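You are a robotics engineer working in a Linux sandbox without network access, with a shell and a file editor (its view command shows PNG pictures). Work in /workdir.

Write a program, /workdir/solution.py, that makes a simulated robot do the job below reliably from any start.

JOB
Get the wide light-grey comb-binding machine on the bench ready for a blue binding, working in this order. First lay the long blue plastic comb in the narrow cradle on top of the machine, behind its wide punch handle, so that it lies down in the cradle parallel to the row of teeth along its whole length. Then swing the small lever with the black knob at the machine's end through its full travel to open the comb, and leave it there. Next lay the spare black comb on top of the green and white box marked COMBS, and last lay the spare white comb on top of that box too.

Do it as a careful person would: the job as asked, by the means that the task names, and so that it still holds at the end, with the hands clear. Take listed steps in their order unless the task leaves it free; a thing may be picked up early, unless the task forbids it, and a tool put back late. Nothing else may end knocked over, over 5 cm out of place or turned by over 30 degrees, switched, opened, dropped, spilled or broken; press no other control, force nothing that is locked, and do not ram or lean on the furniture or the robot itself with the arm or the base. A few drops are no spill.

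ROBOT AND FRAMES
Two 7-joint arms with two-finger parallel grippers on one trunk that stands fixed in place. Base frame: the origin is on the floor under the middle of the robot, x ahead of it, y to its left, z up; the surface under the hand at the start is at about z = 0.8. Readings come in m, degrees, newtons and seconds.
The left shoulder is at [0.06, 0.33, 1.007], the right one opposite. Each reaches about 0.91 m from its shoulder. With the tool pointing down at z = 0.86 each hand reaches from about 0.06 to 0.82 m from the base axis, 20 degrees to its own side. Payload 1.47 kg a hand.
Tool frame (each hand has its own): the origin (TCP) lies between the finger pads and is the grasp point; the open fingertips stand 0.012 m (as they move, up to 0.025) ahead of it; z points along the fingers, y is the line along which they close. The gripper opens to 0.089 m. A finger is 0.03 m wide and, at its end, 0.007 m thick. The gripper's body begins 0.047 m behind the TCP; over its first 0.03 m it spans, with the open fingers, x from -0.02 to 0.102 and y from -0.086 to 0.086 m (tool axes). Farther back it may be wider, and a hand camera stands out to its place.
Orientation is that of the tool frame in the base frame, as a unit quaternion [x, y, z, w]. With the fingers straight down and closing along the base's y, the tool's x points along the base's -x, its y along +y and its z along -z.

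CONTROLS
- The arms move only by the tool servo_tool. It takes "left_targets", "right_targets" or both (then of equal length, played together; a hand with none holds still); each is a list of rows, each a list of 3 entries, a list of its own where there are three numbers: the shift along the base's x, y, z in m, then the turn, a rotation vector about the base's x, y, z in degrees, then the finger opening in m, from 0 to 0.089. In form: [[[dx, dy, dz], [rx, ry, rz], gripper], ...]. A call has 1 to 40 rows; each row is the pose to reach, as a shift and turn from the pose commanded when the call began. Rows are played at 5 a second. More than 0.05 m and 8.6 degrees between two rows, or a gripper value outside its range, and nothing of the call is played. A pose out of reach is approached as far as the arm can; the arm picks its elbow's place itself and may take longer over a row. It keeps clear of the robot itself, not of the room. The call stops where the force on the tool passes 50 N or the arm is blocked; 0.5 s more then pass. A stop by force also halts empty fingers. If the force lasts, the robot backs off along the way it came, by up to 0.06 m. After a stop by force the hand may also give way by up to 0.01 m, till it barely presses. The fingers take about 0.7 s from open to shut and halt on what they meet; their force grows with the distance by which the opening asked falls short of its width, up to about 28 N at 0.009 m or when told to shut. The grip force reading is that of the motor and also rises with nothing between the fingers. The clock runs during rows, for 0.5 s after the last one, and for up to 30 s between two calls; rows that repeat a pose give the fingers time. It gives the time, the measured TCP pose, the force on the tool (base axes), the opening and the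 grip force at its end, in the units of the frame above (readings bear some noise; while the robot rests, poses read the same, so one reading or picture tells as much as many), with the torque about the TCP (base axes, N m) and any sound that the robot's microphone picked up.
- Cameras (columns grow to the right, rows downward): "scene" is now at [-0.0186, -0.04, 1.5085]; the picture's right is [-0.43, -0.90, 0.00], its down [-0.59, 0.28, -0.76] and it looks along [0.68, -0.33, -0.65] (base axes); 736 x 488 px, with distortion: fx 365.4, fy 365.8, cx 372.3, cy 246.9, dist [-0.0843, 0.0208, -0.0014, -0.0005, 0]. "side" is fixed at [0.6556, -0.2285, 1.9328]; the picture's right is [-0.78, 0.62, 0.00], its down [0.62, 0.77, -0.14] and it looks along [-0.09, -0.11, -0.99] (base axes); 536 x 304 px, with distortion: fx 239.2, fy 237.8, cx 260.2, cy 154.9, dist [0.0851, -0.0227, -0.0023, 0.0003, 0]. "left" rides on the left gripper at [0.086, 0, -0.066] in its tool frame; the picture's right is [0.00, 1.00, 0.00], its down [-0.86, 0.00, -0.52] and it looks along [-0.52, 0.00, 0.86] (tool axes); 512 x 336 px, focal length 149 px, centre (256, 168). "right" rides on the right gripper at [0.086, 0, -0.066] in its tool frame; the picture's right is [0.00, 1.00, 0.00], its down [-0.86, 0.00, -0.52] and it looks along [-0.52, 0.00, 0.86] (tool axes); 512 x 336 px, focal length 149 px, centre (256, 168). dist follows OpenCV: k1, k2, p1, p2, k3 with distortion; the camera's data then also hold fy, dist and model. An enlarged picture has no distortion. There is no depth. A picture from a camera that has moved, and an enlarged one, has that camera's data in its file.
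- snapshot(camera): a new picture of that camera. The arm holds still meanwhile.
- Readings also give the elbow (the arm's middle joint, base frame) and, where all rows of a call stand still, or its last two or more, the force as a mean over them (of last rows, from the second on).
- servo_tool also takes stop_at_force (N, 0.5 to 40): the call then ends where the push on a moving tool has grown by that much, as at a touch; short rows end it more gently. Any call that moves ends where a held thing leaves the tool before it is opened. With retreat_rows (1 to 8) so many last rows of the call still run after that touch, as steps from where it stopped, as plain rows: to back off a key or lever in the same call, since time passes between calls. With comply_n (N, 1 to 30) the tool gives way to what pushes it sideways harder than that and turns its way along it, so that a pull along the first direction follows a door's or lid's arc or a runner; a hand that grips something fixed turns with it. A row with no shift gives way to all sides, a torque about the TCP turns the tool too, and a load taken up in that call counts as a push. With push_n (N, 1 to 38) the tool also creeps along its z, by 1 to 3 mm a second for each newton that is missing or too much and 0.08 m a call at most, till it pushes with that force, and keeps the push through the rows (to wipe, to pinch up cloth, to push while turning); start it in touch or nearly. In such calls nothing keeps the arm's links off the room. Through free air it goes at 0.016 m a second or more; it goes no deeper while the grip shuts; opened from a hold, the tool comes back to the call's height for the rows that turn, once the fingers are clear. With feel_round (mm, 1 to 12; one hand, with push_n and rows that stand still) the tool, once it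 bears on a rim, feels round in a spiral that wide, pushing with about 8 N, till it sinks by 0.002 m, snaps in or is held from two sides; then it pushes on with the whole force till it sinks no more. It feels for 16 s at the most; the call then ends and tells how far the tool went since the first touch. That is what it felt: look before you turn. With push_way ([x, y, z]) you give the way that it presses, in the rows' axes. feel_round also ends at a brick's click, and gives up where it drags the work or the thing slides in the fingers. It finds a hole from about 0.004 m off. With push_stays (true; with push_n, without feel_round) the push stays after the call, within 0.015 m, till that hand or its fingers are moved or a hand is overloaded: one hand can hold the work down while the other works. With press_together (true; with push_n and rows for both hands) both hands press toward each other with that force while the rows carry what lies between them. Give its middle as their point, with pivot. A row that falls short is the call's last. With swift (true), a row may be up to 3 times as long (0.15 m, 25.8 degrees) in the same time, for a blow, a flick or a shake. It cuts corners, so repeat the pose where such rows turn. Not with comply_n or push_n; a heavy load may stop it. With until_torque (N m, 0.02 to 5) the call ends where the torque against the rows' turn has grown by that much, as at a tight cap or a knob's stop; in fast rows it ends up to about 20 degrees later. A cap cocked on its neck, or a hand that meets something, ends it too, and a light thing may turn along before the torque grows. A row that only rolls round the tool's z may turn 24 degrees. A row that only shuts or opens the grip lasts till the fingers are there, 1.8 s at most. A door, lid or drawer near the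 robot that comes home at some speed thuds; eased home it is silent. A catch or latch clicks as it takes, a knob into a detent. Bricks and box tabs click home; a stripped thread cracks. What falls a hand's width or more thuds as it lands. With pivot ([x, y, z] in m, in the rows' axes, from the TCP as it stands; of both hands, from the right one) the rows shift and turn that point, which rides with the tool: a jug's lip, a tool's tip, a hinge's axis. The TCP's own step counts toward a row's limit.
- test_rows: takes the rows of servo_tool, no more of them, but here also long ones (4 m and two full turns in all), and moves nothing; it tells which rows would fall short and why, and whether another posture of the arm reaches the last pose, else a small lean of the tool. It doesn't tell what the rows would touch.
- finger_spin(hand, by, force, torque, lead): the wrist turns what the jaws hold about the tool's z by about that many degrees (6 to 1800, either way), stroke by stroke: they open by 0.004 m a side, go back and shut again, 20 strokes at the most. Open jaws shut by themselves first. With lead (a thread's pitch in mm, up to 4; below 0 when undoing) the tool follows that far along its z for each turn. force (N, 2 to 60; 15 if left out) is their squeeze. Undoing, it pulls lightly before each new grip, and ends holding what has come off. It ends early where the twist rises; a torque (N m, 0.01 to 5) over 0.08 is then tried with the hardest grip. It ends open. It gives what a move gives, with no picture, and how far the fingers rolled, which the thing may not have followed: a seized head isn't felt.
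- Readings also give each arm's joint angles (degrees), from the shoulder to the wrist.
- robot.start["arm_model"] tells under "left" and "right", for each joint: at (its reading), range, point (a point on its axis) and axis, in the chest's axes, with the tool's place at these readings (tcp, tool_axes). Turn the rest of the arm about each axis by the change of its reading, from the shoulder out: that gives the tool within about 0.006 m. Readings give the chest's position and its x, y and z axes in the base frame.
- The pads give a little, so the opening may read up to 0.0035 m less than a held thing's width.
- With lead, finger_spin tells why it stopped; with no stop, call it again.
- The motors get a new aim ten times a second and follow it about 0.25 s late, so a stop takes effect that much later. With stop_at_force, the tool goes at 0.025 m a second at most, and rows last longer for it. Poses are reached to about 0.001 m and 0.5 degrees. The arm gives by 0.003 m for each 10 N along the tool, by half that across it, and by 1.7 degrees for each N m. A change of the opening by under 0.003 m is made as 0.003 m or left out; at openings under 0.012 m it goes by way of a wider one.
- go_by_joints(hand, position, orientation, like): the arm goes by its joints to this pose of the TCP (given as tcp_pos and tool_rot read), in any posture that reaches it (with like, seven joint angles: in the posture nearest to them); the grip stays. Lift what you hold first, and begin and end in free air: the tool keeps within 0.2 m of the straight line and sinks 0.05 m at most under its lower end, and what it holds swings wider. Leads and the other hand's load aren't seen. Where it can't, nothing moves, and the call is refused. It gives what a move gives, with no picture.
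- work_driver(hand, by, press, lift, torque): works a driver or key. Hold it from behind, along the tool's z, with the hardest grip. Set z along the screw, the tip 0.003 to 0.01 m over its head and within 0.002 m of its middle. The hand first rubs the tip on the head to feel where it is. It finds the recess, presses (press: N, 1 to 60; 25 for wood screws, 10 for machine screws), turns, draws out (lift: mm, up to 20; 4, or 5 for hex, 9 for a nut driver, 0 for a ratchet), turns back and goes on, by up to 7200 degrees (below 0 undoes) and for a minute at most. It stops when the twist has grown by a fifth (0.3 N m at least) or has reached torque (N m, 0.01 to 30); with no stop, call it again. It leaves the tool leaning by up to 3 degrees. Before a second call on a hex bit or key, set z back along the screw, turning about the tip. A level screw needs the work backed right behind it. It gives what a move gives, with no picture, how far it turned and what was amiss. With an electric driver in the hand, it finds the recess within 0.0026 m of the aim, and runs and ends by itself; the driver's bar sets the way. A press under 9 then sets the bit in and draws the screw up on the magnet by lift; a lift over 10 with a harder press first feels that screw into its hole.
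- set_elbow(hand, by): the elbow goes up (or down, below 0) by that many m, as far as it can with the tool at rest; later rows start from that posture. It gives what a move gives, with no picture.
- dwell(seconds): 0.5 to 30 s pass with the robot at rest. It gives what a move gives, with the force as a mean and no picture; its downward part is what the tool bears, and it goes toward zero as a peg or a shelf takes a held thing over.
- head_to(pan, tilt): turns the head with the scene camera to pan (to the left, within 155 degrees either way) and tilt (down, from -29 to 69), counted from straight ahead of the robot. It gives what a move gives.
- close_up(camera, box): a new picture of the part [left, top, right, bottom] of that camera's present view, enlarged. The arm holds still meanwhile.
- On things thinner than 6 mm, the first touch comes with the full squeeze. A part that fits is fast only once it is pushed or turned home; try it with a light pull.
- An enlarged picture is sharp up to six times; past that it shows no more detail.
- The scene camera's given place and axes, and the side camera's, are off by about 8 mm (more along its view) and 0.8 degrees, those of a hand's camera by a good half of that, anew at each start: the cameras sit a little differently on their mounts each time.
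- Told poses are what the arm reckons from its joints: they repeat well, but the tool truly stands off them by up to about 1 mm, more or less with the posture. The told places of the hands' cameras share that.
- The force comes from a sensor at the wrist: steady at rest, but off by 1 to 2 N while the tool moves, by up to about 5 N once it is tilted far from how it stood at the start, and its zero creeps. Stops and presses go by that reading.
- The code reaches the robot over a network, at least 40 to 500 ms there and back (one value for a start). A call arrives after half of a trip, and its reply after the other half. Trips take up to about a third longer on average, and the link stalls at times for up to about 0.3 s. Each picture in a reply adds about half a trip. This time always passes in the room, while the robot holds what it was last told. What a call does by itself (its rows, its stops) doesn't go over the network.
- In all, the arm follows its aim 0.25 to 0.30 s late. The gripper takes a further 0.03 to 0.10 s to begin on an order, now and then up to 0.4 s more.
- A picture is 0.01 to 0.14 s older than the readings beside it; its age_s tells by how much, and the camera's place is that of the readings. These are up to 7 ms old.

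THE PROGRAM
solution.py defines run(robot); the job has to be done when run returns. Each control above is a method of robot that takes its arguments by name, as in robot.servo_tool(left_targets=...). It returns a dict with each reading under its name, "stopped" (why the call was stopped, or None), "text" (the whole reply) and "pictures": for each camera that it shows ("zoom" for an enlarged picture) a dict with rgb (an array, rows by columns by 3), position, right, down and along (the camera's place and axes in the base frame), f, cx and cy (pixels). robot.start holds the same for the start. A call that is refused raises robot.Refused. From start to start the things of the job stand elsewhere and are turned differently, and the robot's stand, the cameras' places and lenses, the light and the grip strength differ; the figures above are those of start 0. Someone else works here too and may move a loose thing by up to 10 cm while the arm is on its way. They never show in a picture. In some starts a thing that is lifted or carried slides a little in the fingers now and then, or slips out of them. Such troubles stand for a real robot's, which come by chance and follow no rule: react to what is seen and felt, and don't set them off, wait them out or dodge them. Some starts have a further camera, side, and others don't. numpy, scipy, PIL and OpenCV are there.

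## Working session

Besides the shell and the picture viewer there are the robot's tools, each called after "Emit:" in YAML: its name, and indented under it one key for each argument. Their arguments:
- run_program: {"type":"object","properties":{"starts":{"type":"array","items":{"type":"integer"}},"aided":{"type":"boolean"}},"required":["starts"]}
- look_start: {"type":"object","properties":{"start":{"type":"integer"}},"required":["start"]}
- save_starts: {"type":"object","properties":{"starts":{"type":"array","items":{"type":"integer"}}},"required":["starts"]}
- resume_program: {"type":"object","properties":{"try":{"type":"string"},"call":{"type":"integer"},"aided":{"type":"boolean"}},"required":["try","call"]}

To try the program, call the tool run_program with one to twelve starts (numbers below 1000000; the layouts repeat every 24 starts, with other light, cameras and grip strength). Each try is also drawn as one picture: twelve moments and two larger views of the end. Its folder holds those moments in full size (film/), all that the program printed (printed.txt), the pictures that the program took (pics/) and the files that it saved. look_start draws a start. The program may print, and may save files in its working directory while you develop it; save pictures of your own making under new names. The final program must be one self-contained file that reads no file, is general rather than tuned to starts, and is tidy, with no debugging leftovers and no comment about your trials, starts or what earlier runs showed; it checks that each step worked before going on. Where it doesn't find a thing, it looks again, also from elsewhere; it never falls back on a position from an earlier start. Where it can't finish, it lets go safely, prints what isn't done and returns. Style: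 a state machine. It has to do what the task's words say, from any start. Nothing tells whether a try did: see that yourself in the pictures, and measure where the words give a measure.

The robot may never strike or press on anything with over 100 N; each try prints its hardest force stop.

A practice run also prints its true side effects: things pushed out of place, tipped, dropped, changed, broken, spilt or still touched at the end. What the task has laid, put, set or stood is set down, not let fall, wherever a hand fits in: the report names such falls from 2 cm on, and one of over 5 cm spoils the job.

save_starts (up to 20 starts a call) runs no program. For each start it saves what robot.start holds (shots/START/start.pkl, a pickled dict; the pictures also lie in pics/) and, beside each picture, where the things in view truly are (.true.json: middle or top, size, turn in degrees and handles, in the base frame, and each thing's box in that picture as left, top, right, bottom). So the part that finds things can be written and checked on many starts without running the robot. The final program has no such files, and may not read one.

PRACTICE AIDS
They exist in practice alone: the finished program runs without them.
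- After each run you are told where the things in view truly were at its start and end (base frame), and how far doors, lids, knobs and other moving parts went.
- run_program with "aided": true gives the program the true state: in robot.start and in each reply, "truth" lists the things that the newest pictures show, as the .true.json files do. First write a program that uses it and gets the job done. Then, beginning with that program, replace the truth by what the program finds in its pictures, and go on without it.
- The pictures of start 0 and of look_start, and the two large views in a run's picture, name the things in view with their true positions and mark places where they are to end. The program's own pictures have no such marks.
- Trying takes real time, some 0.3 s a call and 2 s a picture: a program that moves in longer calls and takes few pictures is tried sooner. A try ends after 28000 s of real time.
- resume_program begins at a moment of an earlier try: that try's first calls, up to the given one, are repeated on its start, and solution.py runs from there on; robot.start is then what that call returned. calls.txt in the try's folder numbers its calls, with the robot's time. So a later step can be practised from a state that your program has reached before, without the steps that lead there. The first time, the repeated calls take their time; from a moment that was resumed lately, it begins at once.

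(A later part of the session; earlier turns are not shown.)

```bash
cd /workdir && cat src/e_job.py
```

```text
# ---------------------------------------------------------------- the job

STEPS = {"blue": "laying the blue comb in the cradle", "lever": "swinging the lever through its travel",
         "black": "laying the black comb on the box", "white": "laying the white comb on the box"}
LOOSE = ("box", "blue", "white", "black")
MOST_VISITS = 12
# Degrees by which the search for the binder is turned from where the head looks at the start.
SWEEPS = (0, -25, 25, -45, 45)
# The room asked for beside the fingers: another after each setback.
FINGER_ROOMS = (0.003, 0.005, 0.008, 0.0)
# Spots all round the binder, in its frame, over which a hand looks for loose things.
LOOKOUTS = [(-0.18, 0.36), (-0.25, 0), (-0.2, -0.35), (-0.2, 0.65), (-0.15, 0.2), (0.05, 0.35), (0.05, 0)]


def in_cradle(comb, binder):
    ends = local(binder, comb_points(comb)) - (DECK_Z + COMB_RADIUS) * Z
    return bool(np.all(np.abs(ends) < [0.011, BACK_RAIL[1, 1] + 0.012, 0.012]))


def on_box(comb, box):
    ends = local(box, comb_points(comb)) - (BOX_SIZE[2] / 2 + COMB_RADIUS) * Z
    return bool(np.all(np.abs(ends) < [BOX_SIZE[0] / 2 + 0.02, BOX_SIZE[1] / 2, 0.016]))


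def round_about(points, radius):
    return (np.reshape(points, (-1, 1, 3)) + radius * np.array([X, Y, -X, -Y])).reshape(-1, 3)


class Job:
    """The state machine. Each state is a method that returns the next state."""

    def __init__(self, robot):
        self.rig, self.bench = Rig(robot), Bench()
        self.eyes = Eyes(self.rig)
        self.bearing = np.radians(robot.start["head pan, tilt"][0])
        self.done, self.visits, self.setbacks = set(), collections.Counter(), collections.Counter()
        self.times_unmoved, self.binder_is_fresh = 0, False
        self.shades, self.a_comb_fell = dict(SHADES), False
        self.missed_from = collections.defaultdict(list)
        self.step = self.hand = self.grasp = self.held = self.laying = self.failed = None

    def work(self):
        state = self.survey
        while state is not None:
            self.visits[self.step, state] += 1
            if self.visits[self.step, state] > MOST_VISITS:
                print(f"{state.__name__}: tried too often")
                state = self.give_up
            try:
                state = state()
            except (Trouble, self.rig.robot.Refused) as trouble:
                print(f"{state.__name__}: {trouble}")
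                self.setbacks[self.step] += 1
                self.failed = state
                state = {self.give_up: self.finish, self.finish: None}.get(state, self.recover)
        for step in STEPS:
            print("Done:" if step in self.done else "Not done:", STEPS[step])

    # -- moving

    def obstacles(self):
        return self.bench.obstacles([] if self.held is None else [self.step])

    def go(self, posture, hand=None):
        hand = hand or self.hand
        self.rig.travel(hand, posture, self.obstacles() + [LOOSE_THINGS], self.held if hand == self.hand else None)

    def park(self, hand):
        self.go(parked_posture(self.rig.arms[hand], self.bearing), hand)

    def use(self, hand):
        """Makes this the working hand and parks the other out of its way."""
        if hand != self.hand:
            self.park(other_hand(hand))
            self.hand = hand

    def hand_costs(self):
        return {hand: 0.0 if hand == self.hand else 0.3 for hand in HANDS}

    def go_over(self, points, height, swings=range(0, 360, 45), shunned=()):
        """Takes a hand to where its camera looks down at some points, turned from the bearing by one of the swings."""
        rig, yaws, choices = self.rig, self.bearing + np.radians(swings), []
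        for hand, hand_cost in self.hand_costs().items():
            cost, posture = plan_vantage(rig.arms[hand], rig.posture(hand), points, height, yaws, self.obstacles(),
                                         shunned)
            choices.append((cost + hand_cost, hand, posture))
        cost, hand, posture = min(choices, key=lambda choice: choice[0])
        if not np.isfinite(cost):
            raise Trouble("there is no place to look from")
        self.use(hand)
        self.go(posture)
        if rig.opening[hand] != FULL_OPENING:
            rig.grip(hand, FULL_OPENING)
            rig.rest()

    def holding(self):
        return 0.006 < self.rig.width(self.hand) < 0.02

    def check_hold(self):
        if not self.holding():
            raise Trouble(f"the {self.step} comb is not in the fingers")

    def release(self):
        rig, hand = self.rig, self.hand
        rig.grip(hand, RELEASE_OPENING)
        self.bench.loose[self.step], self.held = rig.tool(hand) @ self.held, None
        rig.slide(hand, shifted(rig.tool(hand), HOVER * Z))

    # -- seeing

    def look(self, points):
        """The working hand's view of some points, without the comb that it holds."""
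        view = self.eyes.look(self.hand, points)
        return view if self.held is None else view.without([comb_spheres(self.held, 0.009)], self.rig.tool(self.hand))

    def outline_of(self, name):
        frame = self.bench.loose[name]
        return place(frame, BOX_CORNERS[:4]) if name == "box" else comb_points(frame, 5) + COMB_RADIUS * Z

    def search(self, view, name, middle, radius, least_shown=0.6):
        """Looks for a loose thing in a view, and notes and returns its frame, or returns None."""
        bench = self.bench
        others = [comb_spheres(frame) for other, frame in bench.loose.items() if other not in (name, "box")]
        if name == "box":
            on_top = [comb for comb in others if comb[0, 2] > BENCH_Z + BOX_SIZE[2]]
            found = find_box(view.without(on_top), middle, radius)
        else:
            for view, shade in self.guises(view.without(others), name):
                found = find_comb(view, shade, middle, radius, bench.oddness, least_shown, bench.loose.get(name))
                if found is not None:
                    self.shades[name] = shade
                    break
        if found is not None:
            bench.loose[name] = found
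        return found

    def guises(self, view, colour):
        """Each shade that a comb may show, with the view less what could be taken for it."""
        binder, box, comb = self.bench.binder, self.bench.loose.get("box"), self.bench.loose.get(colour)
        view = view.without([] if colour == "blue" else [CRADLE_HULL], binder)
        yield view, SHADES[colour]
        if colour == "white" and self.a_comb_fell and box is not None:
            at_box = comb is not None and Block(box, BOX).distance(comb[:3, 3]) < 2 * COMB_RADIUS
            view = view.without([TRAY_HULL, DECK_HULL, *BOW_HULLS], binder)
            yield view.without([] if at_box else [BOX_HULL], box), WHITE_BACK

    def observe(self, name, least_shown=0.85):
        """Looks, from where the hand is, round a loose thing's last known place; returns how far it moved, or None."""
        before, view = self.bench.loose[name], self.look(round_about(self.outline_of(name), 0.1))
        found = self.search(view, name, before[:3, 3], 0.12, least_shown)
        return None if found is None else apart(found, before)

    def visit(self, name):
        """Looks down at a loose thing until it is in the middle of the view; after a miss, from somewhere else.

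        A thing that is still missed at the last look is forgotten.
        """
        for _ in range(3):
            self.go_over(self.outline_of(name), 0.25, shunned=self.missed_from[name])
            moved = self.observe(name, 0.6)
            if moved is None:
                self.missed_from[name].append(place(self.rig.tool(self.hand), HAND_CAMERA))
                continue
            self.times_unmoved = self.times_unmoved + 1 if moved < 0.01 else 0
            if moved < 0.04:
                break
        if moved is None:
            print("Lost sight of:", name)
            del self.bench.loose[name]
        return moved is not None

    def track(self):
        """Refines the step's comb's place from close by.

        If it is not there it is looked for anew, unless looks from above keep finding it unmoved.
        """
        comb = self.bench.loose[self.step]
        seen = track_comb(self.look(round_about(comb_points(comb), 0.03)), comb, self.shades[self.step])
        if seen is not None:
            self.bench.loose[self.step] = seen
        elif self.times_unmoved < 3:
            raise Trouble(f"the {self.step} comb is not where it was")

    def doubt(self, name):
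        """A target that looks wrong from close by is measured anew; once that was done twice, touch alone decides."""
        if self.visits[self.step, self.locate_target] < 2:
            raise Trouble(f"the {name} is not where it was")

    def targets(self):
        return cradle_targets(self.bench.binder) if self.step == "blue" else box_targets(self.bench.loose["box"])

    def is_placed(self, colour):
        loose = self.bench.loose
        return in_cradle(loose[colour], self.bench.binder) if colour == "blue" else on_box(loose[colour], loose["box"])

    # -- states that find things

    def survey(self):
        """Looks for the binder in the first pictures."""
        for hand in HANDS:
            self.eyes.calibrate(hand)
        views = [self.eyes.view_of(*entry) for entry in self.rig.robot.start["pictures"].items()]
        self.bench.binder = spot_binder(views, 0.7)
        return self.look_around if self.bench.binder is None else self.measure_binder

    def look_around(self):
        """Looks for the binder with the head and with a hand held high, in another direction each time."""
        pan, tilt = self.rig.robot.start["head pan, tilt"]
        pan += SWEEPS[(self.visits[self.step, self.look_around] - 1) % len(SWEEPS)]
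        self.bearing = np.radians(pan)
        gaze = np.clip(0.7 / np.tan(np.radians(max(tilt, 20))), 0.5, 0.7)
        region = list(itertools.product((gaze - 0.08, gaze + 0.08), (-0.3, -0.15, 0.15, 0.3), [BENCH_Z + 0.2]))
        self.go_over(place(level_pose((0, 0, 0), self.bearing), region), 0.28)
        self.rig.call("head_to", pan=float(np.clip(pan, -150, 150)), tilt=45.0)
        self.bench.binder = spot_binder([self.eyes.snapshot(camera) for camera in (self.hand, "scene")], 0.2)
        return self.look_around if self.bench.binder is None else self.measure_binder

    def measure_binder(self):
        bench = self.bench
        self.bearing = yaw_of(bench.binder)
        corners = place(bench.binder, list(itertools.product(TRAY[:, 0], TRAY[:, 1], [RAIL_Z])))
        corners = np.vstack([corners, place(bench.binder, PUNCH_BOW[1:3] + 0.01 * Z)])
        try:
            self.go_over(corners, 0.26, swings=(150, 180, 210))
        except Trouble:
            bench.binder = None
            raise
        self.eyes.calibrate(self.hand)
        bench.binder = find_binder(self.look(round_about(corners, 0.04)), bench.binder)
        self.binder_is_fresh = True
        return self.choose

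    def find_things(self):
        """Looks all round the binder for the loose things that are not known."""
        bench, rounds = self.bench, self.visits[self.step, self.find_things]
        for spot in LOOKOUTS:
            middle = place(bench.binder, (*spot, TRAY_Z))
            self.go_over(round_about(middle + BOX_SIZE[2] * Z, 0.1), (0.33, 0.27, 0.21)[rounds % 3])
            view = self.look(round_about(middle, 0.3))
            for name in LOOSE:
                if name not in bench.loose:
                    self.search(view, name, middle, 0.22)
            if len(bench.loose) == len(LOOSE):
                return self.choose
        missing = [name for name in LOOSE if name not in bench.loose]
        print("Not found:", ", ".join(missing))
        bench.loose = {name: frame for name, frame in bench.loose.items() if name in self.done | {"box"}}
        return self.find_things if rounds < MOST_VISITS / 2 else self.give_up

    def choose(self):
        """Goes on with the first step that is not done."""
        step = next((step for step in STEPS if step not in self.done), None)
        if step != self.step:
            self.step, self.times_unmoved = step, 0
        if self.bench.binder is None:
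            return self.look_around
        if len(self.bench.loose) < len(LOOSE):
            return self.find_things
        if step == "lever":
            return self.swing_lever if self.binder_is_fresh else self.measure_binder
        return self.review if step is None else self.locate

    def locate(self):
        """Looks at the step's comb and what is near it, to see whether it is laid or where to take it."""
        loose = self.bench.loose
        if not self.visit(self.step):
            return self.choose
        for name in LOOSE:
            if name != self.step and np.linalg.norm(loose[name][:3, 3] - loose[self.step][:3, 3]) < 0.32:
                self.observe(name)
        if not self.is_placed(self.step):
            return self.approach
        self.done.add(self.step)
        return self.choose

    def locate_target(self):
        """Looks again for what the step's comb is to lie on."""
        if self.step == "blue":
            return self.measure_binder
        if self.visit("box") and self.step == "white":
            self.observe("black")
        return self.choose

    # -- states that handle a comb

    def approach(self):
        """Brings the open fingers over the comb, in a grip from which it can be laid."""
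        self.grasp = self.grasp_for(self.bench.loose[self.step])
        if self.grasp is None:
            return self.make_room
        self.hover(PICK_OPENING)
        return self.take

    def grasp_for(self, comb):
        room = FINGER_ROOMS[self.setbacks[self.step] % len(FINGER_ROOMS)]
        obstacles = self.bench.obstacles([self.step])
        return plan_grasp(self.rig.arms, comb, self.targets(), obstacles, self.hand_costs(), room)

    def hover(self, opening):
        self.use(self.grasp.hand)
        self.rig.grip(self.hand, opening)
        self.go(self.grasp.posture)
        self.track()

    def make_room(self):
        """Draws a comb that lies too close to something for the fingers out into the open."""
        rig, bench, comb = self.rig, self.bench, self.bench.loose[self.step]
        for shift in roomier_places(comb, bench.binder, bench.obstacles([self.step, "bench"]))[:12]:
            if self.grasp_for(shifted(comb, shift)) is not None:
                self.grasp = plan_drag(rig.arms, comb, shift, bench.obstacles([self.step]), self.hand_costs())
                if self.grasp is not None:
                    break
        else:
            raise Trouble(f"the {self.step} comb cannot be reached")
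        self.drag(shift)
        return self.locate

    def drag(self, shift):
        rig, bench = self.rig, self.bench
        self.hover(0)
        tool = bench.loose[self.step] @ self.grasp.grip
        short = rig.feel(self.hand, tool, tool[:3, 2], beyond=0.005)
        if short is None or short > 0.004:
            raise Trouble("the fingers did not come down on the comb")
        rig.slide(self.hand, shifted(rig.tool(self.hand), shift), step=0.003, push_n=3, push_way=[0, 0, -1])
        rig.slide(self.hand, backed_off(rig.tool(self.hand), HOVER))
        bench.loose[self.step] = shifted(bench.loose[self.step], shift)

    def take(self):
        """Feels for what the comb lies on, grips the comb just over that and lifts it."""
        rig, hand, comb = self.rig, self.hand, self.bench.loose[self.step]
        tool = comb @ self.grasp.grip
        short = rig.feel(hand, tool, tool[:3, 2])
        if short is not None and short > 0.002:
            raise Trouble("the fingers did not come down beside the comb")
        tool = backed_off(rig.tool(hand), GRIP_HEIGHT)
        rig.slide(hand, tool)
        rig.rest()
        self.track()
        rig.grip(hand, 0)
        self.check_hold()
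        self.held = np.linalg.inv(self.grasp.grip)
        rig.slide(hand, shifted(tool, HOVER * Z))
        self.check_hold()
        self.times_unmoved = 0
        return self.carry

    def carry(self):
        """Takes the comb over the place where it is to lie."""
        self.laying = plan_laying(self.rig.arms[self.hand], self.held, self.targets(), self.obstacles())
        if self.laying is None:
            raise Trouble(f"the {self.step} comb cannot be laid from this grip")
        self.go(self.laying.posture)
        self.check_hold()
        return self.aim if self.step == "blue" else self.lay

    def aim(self):
        """Measures, from close by, the cradle's place and how the comb has slid in the fingers."""
        rig, bench, target = self.rig, self.bench, self.laying.target
        view = self.eyes.look(self.hand, round_about(comb_points(target), 0.08))
        comb = rig.tool(self.hand) @ self.held
        self.held = self.held @ pose(ring_offset(view, comb, SHADES[self.step]) * X)
        binder = track_binder(view.without([comb_spheres(comb, 0.009)]), bench.binder)
        if binder is None:
            self.doubt("cradle")
        else:
            target, bench.binder = binder @ np.linalg.inv(bench.binder) @ target, binder
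        self.laying = self.laying._replace(target=target, tool=target @ np.linalg.inv(self.held))
        return self.lay

    def lay(self):
        """Lowers the comb until it or the fingers touch, and lets it go."""
        short = self.rig.feel(self.hand, self.laying.tool, -Z, beyond=0.012)
        self.check_hold()
        if short is None or short > (0.006 if self.step == "blue" else 0.009):
            raise Trouble(f"the {self.step} comb did not come down where it should")
        if self.step != "blue" and not box_shows(self.look(self.outline_of("box")), self.bench.loose["box"]):
            self.doubt("box")
        self.release()
        return self.locate

    def put_back(self):
        """Sets the held comb down where it was taken from, since it would hide much from the hand's camera."""
        rig, hand = self.rig, self.hand
        laying = plan_laying(rig.arms[hand], self.held, [(0.0, self.bench.loose[self.step])], self.obstacles())
        if laying is None:
            raise Trouble("its old place cannot be reached")
        self.go(laying.posture)
        if rig.feel(hand, laying.tool, -Z) is None:
            return self.set_down
        self.check_hold()
        self.release()
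        return self.locate_target

    def set_down(self):
        """Lowers the held comb straight down until something bears it, and lets it go."""
        tool = self.rig.tool(self.hand)
        self.rig.slide(self.hand, shifted(tool, (BENCH_Z - tool[2, 3]) * Z), step=0.003, stop_at_force=4)
        self.release()
        return self.locate_target

    # -- the lever

    def swing_lever(self):
        """Forks the knob loosely and takes it along its arc until the lever meets its stop."""
        rig, bench = self.rig, self.bench
        angles = np.linspace(bench.lever, LEVER_TRAVEL, 5)
        plan = plan_lever(rig.arms, bench.binder, angles, bench.obstacles(["lever"]), self.hand_costs())
        if plan is None:
            raise Trouble("the lever cannot be reached")
        hand, hold, posture = plan
        self.use(hand)
        rig.grip(hand, 0.04)
        self.go(posture)
        seen = self.lever_angle()
        if seen is not None and abs(seen - bench.lever) > np.radians(4):
            bench.lever = np.clip(seen, 0, LEVER_TRAVEL)
            return self.swing_lever
        self.binder_is_fresh = False
        if rig.slide(hand, lever_tool(bench.binder, bench.lever, *hold), step=0.01, stop_at_force=8):
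            raise Trouble("the fingers did not get round the knob")
        rig.grip(hand, 0.028)
        arc = np.linspace(bench.lever, LEVER_TRAVEL + np.radians(12), 40)
        stopped = rig.follow(hand, [lever_tool(bench.binder, angle, *hold) for angle in arc], stop_at_force=12)
        reached = min(arc, key=lambda angle: apart(lever_tool(bench.binder, angle, *hold), rig.tool(hand)))
        rig.grip(hand, 0.036)
        rig.slide(hand, backed_off(rig.tool(hand), HOVER), step=0.01)
        rig.rest()
        seen = self.lever_angle()
        bench.lever = np.clip(reached if seen is None else seen, 0, LEVER_TRAVEL)
        if stopped and bench.lever > LEVER_TRAVEL - np.radians(4):
            self.done.add("lever")
        return self.choose

    def lever_angle(self):
        binder = self.bench.binder
        arc = place(binder, [lever_point(angle, KNOB_TO) for angle in np.linspace(0, LEVER_TRAVEL, 5)])
        return find_lever(self.look(round_about(arc, 0.04)), binder)

    # -- states that recover and end

    def rise(self):
        """Draws the hand back from whatever it is close over."""
        tool = self.rig.tool(self.hand)
        if tool[2, 3] < BENCH_Z + RAIL_Z + HOVER:
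            clear = backed_off(tool, HOVER) if self.held is None else shifted(tool, HOVER * Z)
            self.rig.slide(self.hand, clear, stop_at_force=10)

    def recover(self):
        """Gets the hand clear. A comb that slipped out is noted, and one that is still held is put down."""
        rig, hand = self.rig, self.hand
        rig.rest()
        if hand is not None:
            if self.held is not None and not self.holding():
                self.bench.loose[self.step] = upright(rig.tool(hand) @ self.held, BENCH_Z + TRAY_Z)
                self.held, self.a_comb_fell = None, True
            if self.held is None and rig.opening[hand] < rig.width(hand) + 0.005 < FULL_OPENING:
                rig.grip(hand, max(rig.width(hand) + 0.005, RELEASE_OPENING))
            self.rise()
        if self.held is None:
            return self.choose
        return self.set_down if self.failed == self.put_back else self.put_back

    def review(self):
        """Looks the finished work over once more; what no longer holds is done again."""
        if self.visit("blue"):
            self.done -= {colour for colour in SHADES if not self.is_placed(colour)}
        return self.finish if len(self.done) == len(STEPS) and "blue" in self.bench.loose else self.choose

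    def give_up(self):
        if self.held is not None and self.holding():
            self.set_down()
        return self.finish

    def finish(self):
        if self.hand is not None:
            self.rise()
            self.park(self.hand)


def run(robot):
    Job(robot).work()
```

```bash
cd /workdir && cat src/a_core.py src/c_rig.py
```

```text
"""Gets a comb binder ready: blue comb into the cradle, lever open, then the black and the white comb onto their box.

The binder, the box and the combs are found in the cameras' pictures. The last centimetres of every move towards
a thing go by touch, and the state machine at the end of this file looks at each result before it goes on.
"""
import collections
import copy
import itertools

import cv2
import numpy as np
from scipy import ndimage
from scipy.sparse import csgraph
from scipy.spatial.transform import Rotation

HANDS = ("left", "right")
X, Y, Z = np.eye(3)
BENCH_Z = 0.8
FULL_OPENING, FINGER_WIDTH, FINGER_THICKNESS = 0.089, 0.032, 0.007
HAND_CAMERA = np.array([0.086, 0, -0.066])

# Sizes of the things of the job, in metres.
COMB_LENGTH, COMB_RADIUS, RING_PITCH = 0.276, 0.006, 0.0143
BOX_SIZE = np.array([0.29, 0.12, 0.06])
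BOX = np.array([-BOX_SIZE / 2, BOX_SIZE / 2])

# The binder's own frame lies on the bench under the middle of the cradle,
# with x towards the binder's back and y along the cradle.
BENCH_FRONT = -0.39
TRAY_Z, DECK_Z, RAIL_Z = 0.02, 0.075, 0.092
TRAY = np.array([[-0.26, -0.18, 0], [0.03, 0.18, TRAY_Z]])
DECK = np.array([[-0.14, -0.18, 0], [0.03, 0.18, DECK_Z]])
FRONT_RAIL = np.array([[-0.012, -0.15, 0], [-0.008, 0.15, RAIL_Z]])
BACK_RAIL = np.array([[0.008, -0.145, 0], [0.012, 0.145, 0.087]])
PUNCH_GRIP = np.array([[-0.192, -0.1, 0.258], [-0.192, 0.1, 0.258]])
PUNCH_BOW = np.array([[-0.075, -0.16, 0.091], [-0.192, -0.16, 0.258],
                      [-0.192, 0.16, 0.258], [-0.075, 0.16, 0.091]])
LEVER_PIVOT = np.array([-0.01, -0.188, 0.05])
LEVER_TRAVEL = np.radians(70)
KNOB_FROM, KNOB_TO, KNOB_RADIUS = 0.08, 0.115, 0.011

# Capsules round the right arm held straight up: link, two ends from the shoulder, radius.
LINK_CAPSULES = [
    (0, (0, 0, -0.26), (0, 0, 0), 0.052), (0, (0, -0.02, 0), (0, 0.03, 0), 0.052),
    (1, (0, 0.065, 0), (0, 0.06, 0.08), 0.05), (1, (0, 0.06, 0.08), (0, 0, 0.17), 0.048),
    (2, (0, 0, 0.19), (0.052, 0, 0.293), 0.05), (2, (0.052, -0.07, 0.293), (0.052, 0.02, 0.293), 0.048),
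    (3, (0.052, -0.07, 0.293), (-0.025, -0.06, 0.37), 0.042), (3, (-0.025, 0, 0.38), (-0.025, 0, 0.49), 0.046),
    (4, (-0.025, 0, 0.49), (-0.025, -0.06, 0.56), 0.035), (4, (-0.025, -0.06, 0.56), (-0.025, -0.05, 0.635), 0.036),
    (5, (-0.025, -0.045, 0.635), (-0.025, 0.015, 0.635), 0.042), (5, (-0.025, 0, 0.635), (-0.101, 0, 0.645), 0.042),
    (5, (-0.101, 0, 0.645), (-0.101, 0, 0.73), 0.041)]
LINK_MARGIN = 0.012


class Trouble(Exception):
    """A step could not be carried out."""


# ---------------------------------------------------------------- geometry

def unit(v):
    v = np.asarray(v, float)
    return v / np.linalg.norm(v, axis=-1, keepdims=True)


def turn(vector):
    """Rotation matrix of a rotation vector in radians."""
    return Rotation.from_rotvec(vector).as_matrix()


def turn_between(first, second):
    """Rotation vector, in base axes, that takes one orientation to another."""
    return Rotation.from_matrix(second @ np.swapaxes(first, -1, -2)).as_rotvec()


def pose(position=(0, 0, 0), axes=np.eye(3)):
    matrix = np.eye(4)
    matrix[:3, :3], matrix[:3, 3] = axes, position
    return matrix


def level_pose(position, yaw):
    return pose(position, turn(yaw * Z))


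def yaw_of(frame):
    return np.arctan2(frame[1, 0], frame[0, 0])


def shifted(frames, shift):
    frames = np.array(frames)
    frames[..., :3, 3] += shift
    return frames


def place(frame, points):
    return np.asarray(points, float) @ frame[:3, :3].T + frame[:3, 3]


def local(frame, points):
    return (np.asarray(points, float) - frame[:3, 3]) @ frame[:3, :3]


def lying_pose(middle, direction):
    """Frame of a long thing: x along it and y level."""
    along = unit(direction)
    across = unit(np.cross(Z, along))
    return pose(middle, np.column_stack([along, across, np.cross(along, across)]))


def comb_points(comb, count=2):
    return place(comb, np.outer(np.linspace(-0.5, 0.5, count), COMB_LENGTH * X))


def comb_spheres(comb, radius=COMB_RADIUS):
    return np.column_stack([comb_points(comb, 21), np.full(21, radius)])


def facing(frame, like):
    """The frame of a thing with two like ends, turned end for end where that is nearer to another frame."""
    return frame if frame[:3, 0] @ like[:3, 0] >= 0 else frame @ level_pose((0, 0, 0), np.pi)


def apart(first, second):
    """How far the ends of a long thing lie from each other in two poses."""
    return np.linalg.norm(comb_points(facing(first, second)) - comb_points(second), axis=1).max()


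def lever_axis(angle):
    return np.array([-np.sin(angle), 0, np.cos(angle)])


def lever_point(angle, radius):
    return LEVER_PIVOT + radius * lever_axis(angle)


class Block:
    """An obstacle: a box between two corners in some frame."""

    def __init__(self, frame, corners):
        self.frame = frame
        self.middle, self.half = np.mean(corners, 0), np.ptp(corners, axis=0) / 2

    def distance(self, points):
        out = np.abs(local(self.frame, points) - self.middle) - self.half
        return np.linalg.norm(np.maximum(out, 0), axis=-1) + np.minimum(out.max(-1), 0)


class Rod:
    """An obstacle: a capsule between two points."""

    def __init__(self, ends, radius):
        self.start, self.span, self.radius = np.array(ends[0]), np.subtract(ends[1], ends[0]), radius

    def distance(self, points):
        out = points - self.start
        part = np.clip(out @ self.span / (self.span @ self.span), 0, 1)
        return np.linalg.norm(out - part[..., None] * self.span, axis=-1) - self.radius


class Hollowed:
    """An obstacle less the room that some other shapes take up."""

    def __init__(self, whole, hollows):
        self.whole, self.hollows = whole, hollows

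    def distance(self, points):
        return np.max([self.whole.distance(points), *(-hollow.distance(points) for hollow in self.hollows)], 0)


# ---------------------------------------------------------------- the robot's shape and reach

def fingertip(opening):
    """How far the fingertips stand ahead of the TCP; the fingers swing on a linkage."""
    return np.sqrt(0.055 ** 2 - (opening / 2 - 0.009) ** 2) - 0.03


def finger_spheres(opening):
    """Spheres (x, y, z, radius) that fill both fingers, in the tool frame."""
    face, tip = opening / 2, fingertip(opening)
    knuckle = turn(-np.arcsin((face - 0.009) / 0.055) * X) @ [0, 0.019, 0.043] + [0, 0.035, -0.091]
    one = [(x, face + 0.0035, tip - back, 0.0035) for x in (-0.0125, 0, 0.0125) for back in (0.0035, 0.02, 0.037)]
    one += [(0, face + 0.0075, tip - back, 0.007) for back in (0.018, 0.028, 0.038)]
    one += [(0, face + out, tip - back, 0.009) for out, back in ((0.011, 0.046), (0.018, 0.054), (0.026, 0.061))]
    one += [(*knuckle, 0.009)]
    return np.vstack([one, np.multiply(one, [1, -1, 1, 1])])


def hand_spheres(opening, held=None):
    """Spheres round the gripper, its camera and a held comb (given by its pose in the tool frame)."""
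    body = [(x, y, -0.062, 0.02) for x in (-0.011, 0.011) for y in (-0.036, 0, 0.036)]
    body += [(0, y, z, 0.043) for y in (-0.016, 0.016) for z in (-0.1, -0.135)]
    body += [(0.086, 0, -0.076, 0.028), (0.055, 0, -0.105, 0.018)]
    parts = [finger_spheres(opening), body]
    if held is not None:
        parts.append(comb_spheres(held))
    return np.vstack(parts)


class Arm:
    """Kinematics of one arm. Postures are rows of seven angles in radians."""

    def __init__(self, start, hand):
        model = start["arm_model"][hand]
        frame = pose(start["chest position"], np.transpose(start["chest axes"]))
        points, axes = [], []
        for point, axis, angle in zip(np.array(model["point"]), unit(model["axis"]), np.radians(model["at"])):
            points.append(place(frame, point))
            axes.append(frame[:3, :3] @ axis)
            back = turn(-angle * axis)
            frame = frame @ pose(point - back @ point, back)
        self.points, self.axes = np.array(points), unit(axes)
        self.tool = frame @ pose(model["tcp"], Rotation.from_matrix(np.transpose(model["tool_axes"])).as_matrix())
        self.limits = np.radians(model["range"])
        self.shoulder, self.sense = self.points[0], np.sign(self.axes[0, 2])
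        spheres = [(link, *(centre * [1, self.sense, 1] + self.shoulder), radius + LINK_MARGIN)
                   for link, first, last, radius in LINK_CAPSULES
                   for centre in np.linspace(first, last, int(np.linalg.norm(np.subtract(first, last)) / 0.03) + 2)]
        self.sphere_links, self.spheres = np.array(spheres)[:, 0].astype(int), np.array(spheres)[:, 1:]

    def link_frames(self, postures):
        """Motion of each link away from the straight posture: posture, link, 4, 4."""
        postures = np.atleast_2d(postures)
        frames = np.zeros((len(postures), 7, 4, 4))
        frames[..., 3, 3] = 1
        frames[..., :3, :3] = turn((postures[..., None] * self.axes).reshape(-1, 3)).reshape(-1, 7, 3, 3)
        frames[..., :3, 3] = self.points - np.einsum("nkij,kj->nki", frames[..., :3, :3], self.points)
        for link in range(1, 7):
            frames[:, link] = frames[:, link - 1] @ frames[:, link]
        return frames

    def tool_poses(self, postures):
        return self.link_frames(postures)[:, 6] @ self.tool

    def upright_postures(self, targets, swivel=0.0):
        """Rough elbow-up postures towards tool poses, as seeds for solve."""
        wrist = targets[:, :3, 3] - 0.247 * targets[:, :3, 2] - self.shoulder
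        seeds = np.tile([0, 0.3, 0, 1.5, 0, 1.3, 0], (len(targets), 1))
        seeds[:, 0], seeds[:, 2] = self.sense * np.arctan2(wrist[:, 1], wrist[:, 0]), swivel
        wanted = np.einsum("nji,nj->ni", self.tool_poses(seeds)[:, :3, :3], targets[:, :3, 0])
        seeds[:, 6] = self.sense * np.arctan2(wanted[:, 1], wanted[:, 0])
        return seeds

    def solve(self, targets, seeds):
        """Postures for tool poses, keeping each seed's third joint, and which of them are usable."""
        postures = np.array(np.broadcast_to(seeds, (len(targets), 7)))
        free, busy = [0, 1, 3, 4, 5, 6], np.arange(len(targets))
        for _ in range(25):
            frames = self.link_frames(postures[busy])
            tools = frames[:, 6] @ self.tool
            error = np.hstack([targets[busy, :3, 3] - tools[:, :3, 3],
                               0.3 * turn_between(tools[:, :3, :3], targets[busy, :3, :3])])
            axes = np.einsum("nkij,kj->nki", frames[..., :3, :3], self.axes)
            points = np.einsum("nkij,kj->nki", frames[..., :3, :3], self.points) + frames[..., :3, 3]
            rates = np.concatenate([np.cross(axes, tools[:, None, :3, 3] - points), 0.3 * axes], 2)[:, free]
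            damped = rates @ rates.transpose(0, 2, 1) + 1e-4 * np.eye(6)
            step = np.linalg.solve(damped, rates @ error[..., None])[..., 0]
            postures[busy[:, None], free] += step / np.maximum(1, np.abs(step).max(1, keepdims=True) / 0.4)
            busy = busy[np.linalg.norm(error, axis=1) > 1e-4]
            if not len(busy):
                break
        slack = np.radians(8)
        usable = np.all((postures > self.limits[:, 0] + slack) & (postures < self.limits[:, 1] - slack), 1)
        usable &= postures[:, 3] > np.radians(28)
        usable[busy] = False
        return postures, usable

    def link_spheres(self, frames):
        moved = frames[:, self.sphere_links]
        return np.einsum("nkij,kj->nki", moved[..., :3, :3], self.spheres[:, :3]) + moved[..., :3, 3]

    def rods(self, posture, opening):
        """The arm as obstacles, for the other arm to avoid."""
        frames = self.link_frames(posture)[0]
        mirror = np.array([1, self.sense, 1])
        rods = [Rod(place(frames[link], np.array([first, last]) * mirror + self.shoulder), radius + 0.02)
                for link, first, last, radius in LINK_CAPSULES]
        tool = frames[6] @ self.tool
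        return rods + [Rod(place(tool, [(0.02, 0, -0.1), (0, 0, -0.04)]), 0.08 + opening / 3)]

    def clearance(self, postures, hand, obstacles):
        """Least gap, for each posture, between the arm with these hand spheres and the obstacles or itself."""
        frames = self.link_frames(postures)
        tools = frames[:, 6] @ self.tool
        links = self.link_spheres(frames)
        moving = self.sphere_links > 0
        centres = np.concatenate([links[:, moving], hand[:, :3] @ tools[:, :3, :3].transpose(0, 2, 1)
                                  + tools[:, None, :3, 3]], 1)
        radii = np.concatenate([self.spheres[moving, 3], hand[:, 3]])
        gaps = np.min([obstacle.distance(centres) for obstacle in obstacles], 0) - radii
        far = np.concatenate([self.sphere_links[moving] > 3, np.ones(len(hand), bool)])
        column = Rod([self.shoulder - 0.26 * Z, self.shoulder + 0.03 * Z], 0.085)
        return np.minimum(gaps.min(1), (column.distance(centres[:, far]) - radii[far]).min(1))


# ---------------------------------------------------------------- driving the robot

def other_hand(hand):
    return HANDS[1 - HANDS.index(hand)]


class Rig:
    """The robot's controls together with its latest readings."""

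    def __init__(self, robot):
        self.robot, self.readings = robot, dict(robot.start)
        self.arms = {hand: Arm(robot.start, hand) for hand in HANDS}
        self.opening = {hand: FULL_OPENING for hand in HANDS}

    def call(self, control, **arguments):
        """Runs a control and returns why it was stopped, or None."""
        reply = getattr(self.robot, control)(**arguments)
        self.readings.update(reply)
        return reply["stopped"]

    def tool(self, hand):
        return pose(self.readings[hand + "_tcp_pos"], Rotation.from_quat(self.readings[hand + "_tool_rot"]).as_matrix())

    def posture(self, hand):
        return np.radians(self.readings[hand + "_joint angles"])

    def width(self, hand):
        return self.readings[hand + "_grip_width"]

    def other_arm(self, hand):
        other = other_hand(hand)
        return self.arms[other].rods(self.posture(other), self.opening[other])

    def rest(self):
        return self.call("dwell", seconds=0.5)

    def follow(self, hand, tools, **options):
        now = self.tool(hand)
        rows = [[(tool[:3, 3] - now[:3, 3]).tolist(), np.degrees(turn_between(now[:3, :3], tool[:3, :3])).tolist(),
                 float(self.opening[hand])] for tool in tools]
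        return self.call("servo_tool", **{hand + "_targets": rows}, **options)

    def slide(self, hand, target, step=0.02, **options):
        """Moves the tool along a straight line, step metres a row."""
        now = self.tool(hand)
        count = max(np.linalg.norm(target[:3, 3] - now[:3, 3]) / step,
                    np.linalg.norm(turn_between(now[:3, :3], target[:3, :3])) / np.radians(5))
        return self.follow(hand, between(now, target, int(np.clip(np.ceil(count), 1, 40))), **options)

    def settle(self, hand, target, **options):
        """Trims the tool's pose until the readings agree with the target."""
        for _ in range(3):
            stopped = self.slide(hand, target, **options) or self.rest()
            now = self.tool(hand)
            if stopped or (np.linalg.norm(now[:3, 3] - target[:3, 3]) < 0.0005 and
                           np.linalg.norm(turn_between(now[:3, :3], target[:3, :3])) < np.radians(0.2)):
                break
        return stopped

    def feel(self, hand, target, way, beyond=0.008):
        """Creeps along a way through the target until the tool touches; returns how far short that was, or None."""
        stopped = self.settle(hand, shifted(target, -0.02 * way), stop_at_force=5)
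        stopped = stopped or self.slide(hand, shifted(target, -0.005 * way), step=0.003, stop_at_force=4)
        stopped = stopped or self.slide(hand, shifted(target, beyond * way), step=0.001, stop_at_force=2.5)
        self.rest()
        return (target[:3, 3] - self.tool(hand)[:3, 3]) @ way if stopped else None

    def grip(self, hand, opening):
        self.opening[hand] = opening
        return self.follow(hand, [self.tool(hand)] * 3)

    def swing_to(self, hand, posture):
        """Goes by the joints to a posture near the present one, or row by row along the same way."""
        arm = self.arms[hand]
        tools = arm.tool_poses(np.linspace(self.posture(hand), posture, 41)[1:])
        try:
            return self.call("go_by_joints", hand=hand, position=tools[-1, :3, 3].tolist(),
                             orientation=Rotation.from_matrix(tools[-1, :3, :3]).as_quat().tolist(),
                             like=np.degrees(posture).tolist())
        except self.robot.Refused:
            return self.follow(hand, tools)

    def travel(self, hand, goal, obstacles, held=None):
        """Takes the arm to a posture by a free way."""
        start, spheres = self.posture(hand), hand_spheres(self.opening[hand], held)
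        way = plan_route(self.arms[hand], start, goal, spheres, obstacles + self.other_arm(hand))
        if way is None:
            raise Trouble(f"there is no free way for the {hand} arm")
        for first, last in zip([start, *way], way):
            pieces = int(np.abs((last - first) * np.maximum(JOINT_WEIGHTS, 0.35)).max() / 0.6) + 1
            for posture in np.linspace(first, last, pieces + 1)[1:]:
                stopped = self.swing_to(hand, posture)
                if stopped:
                    raise Trouble(f"the {hand} arm was stopped on its way: {stopped}")
        self.rest()
```

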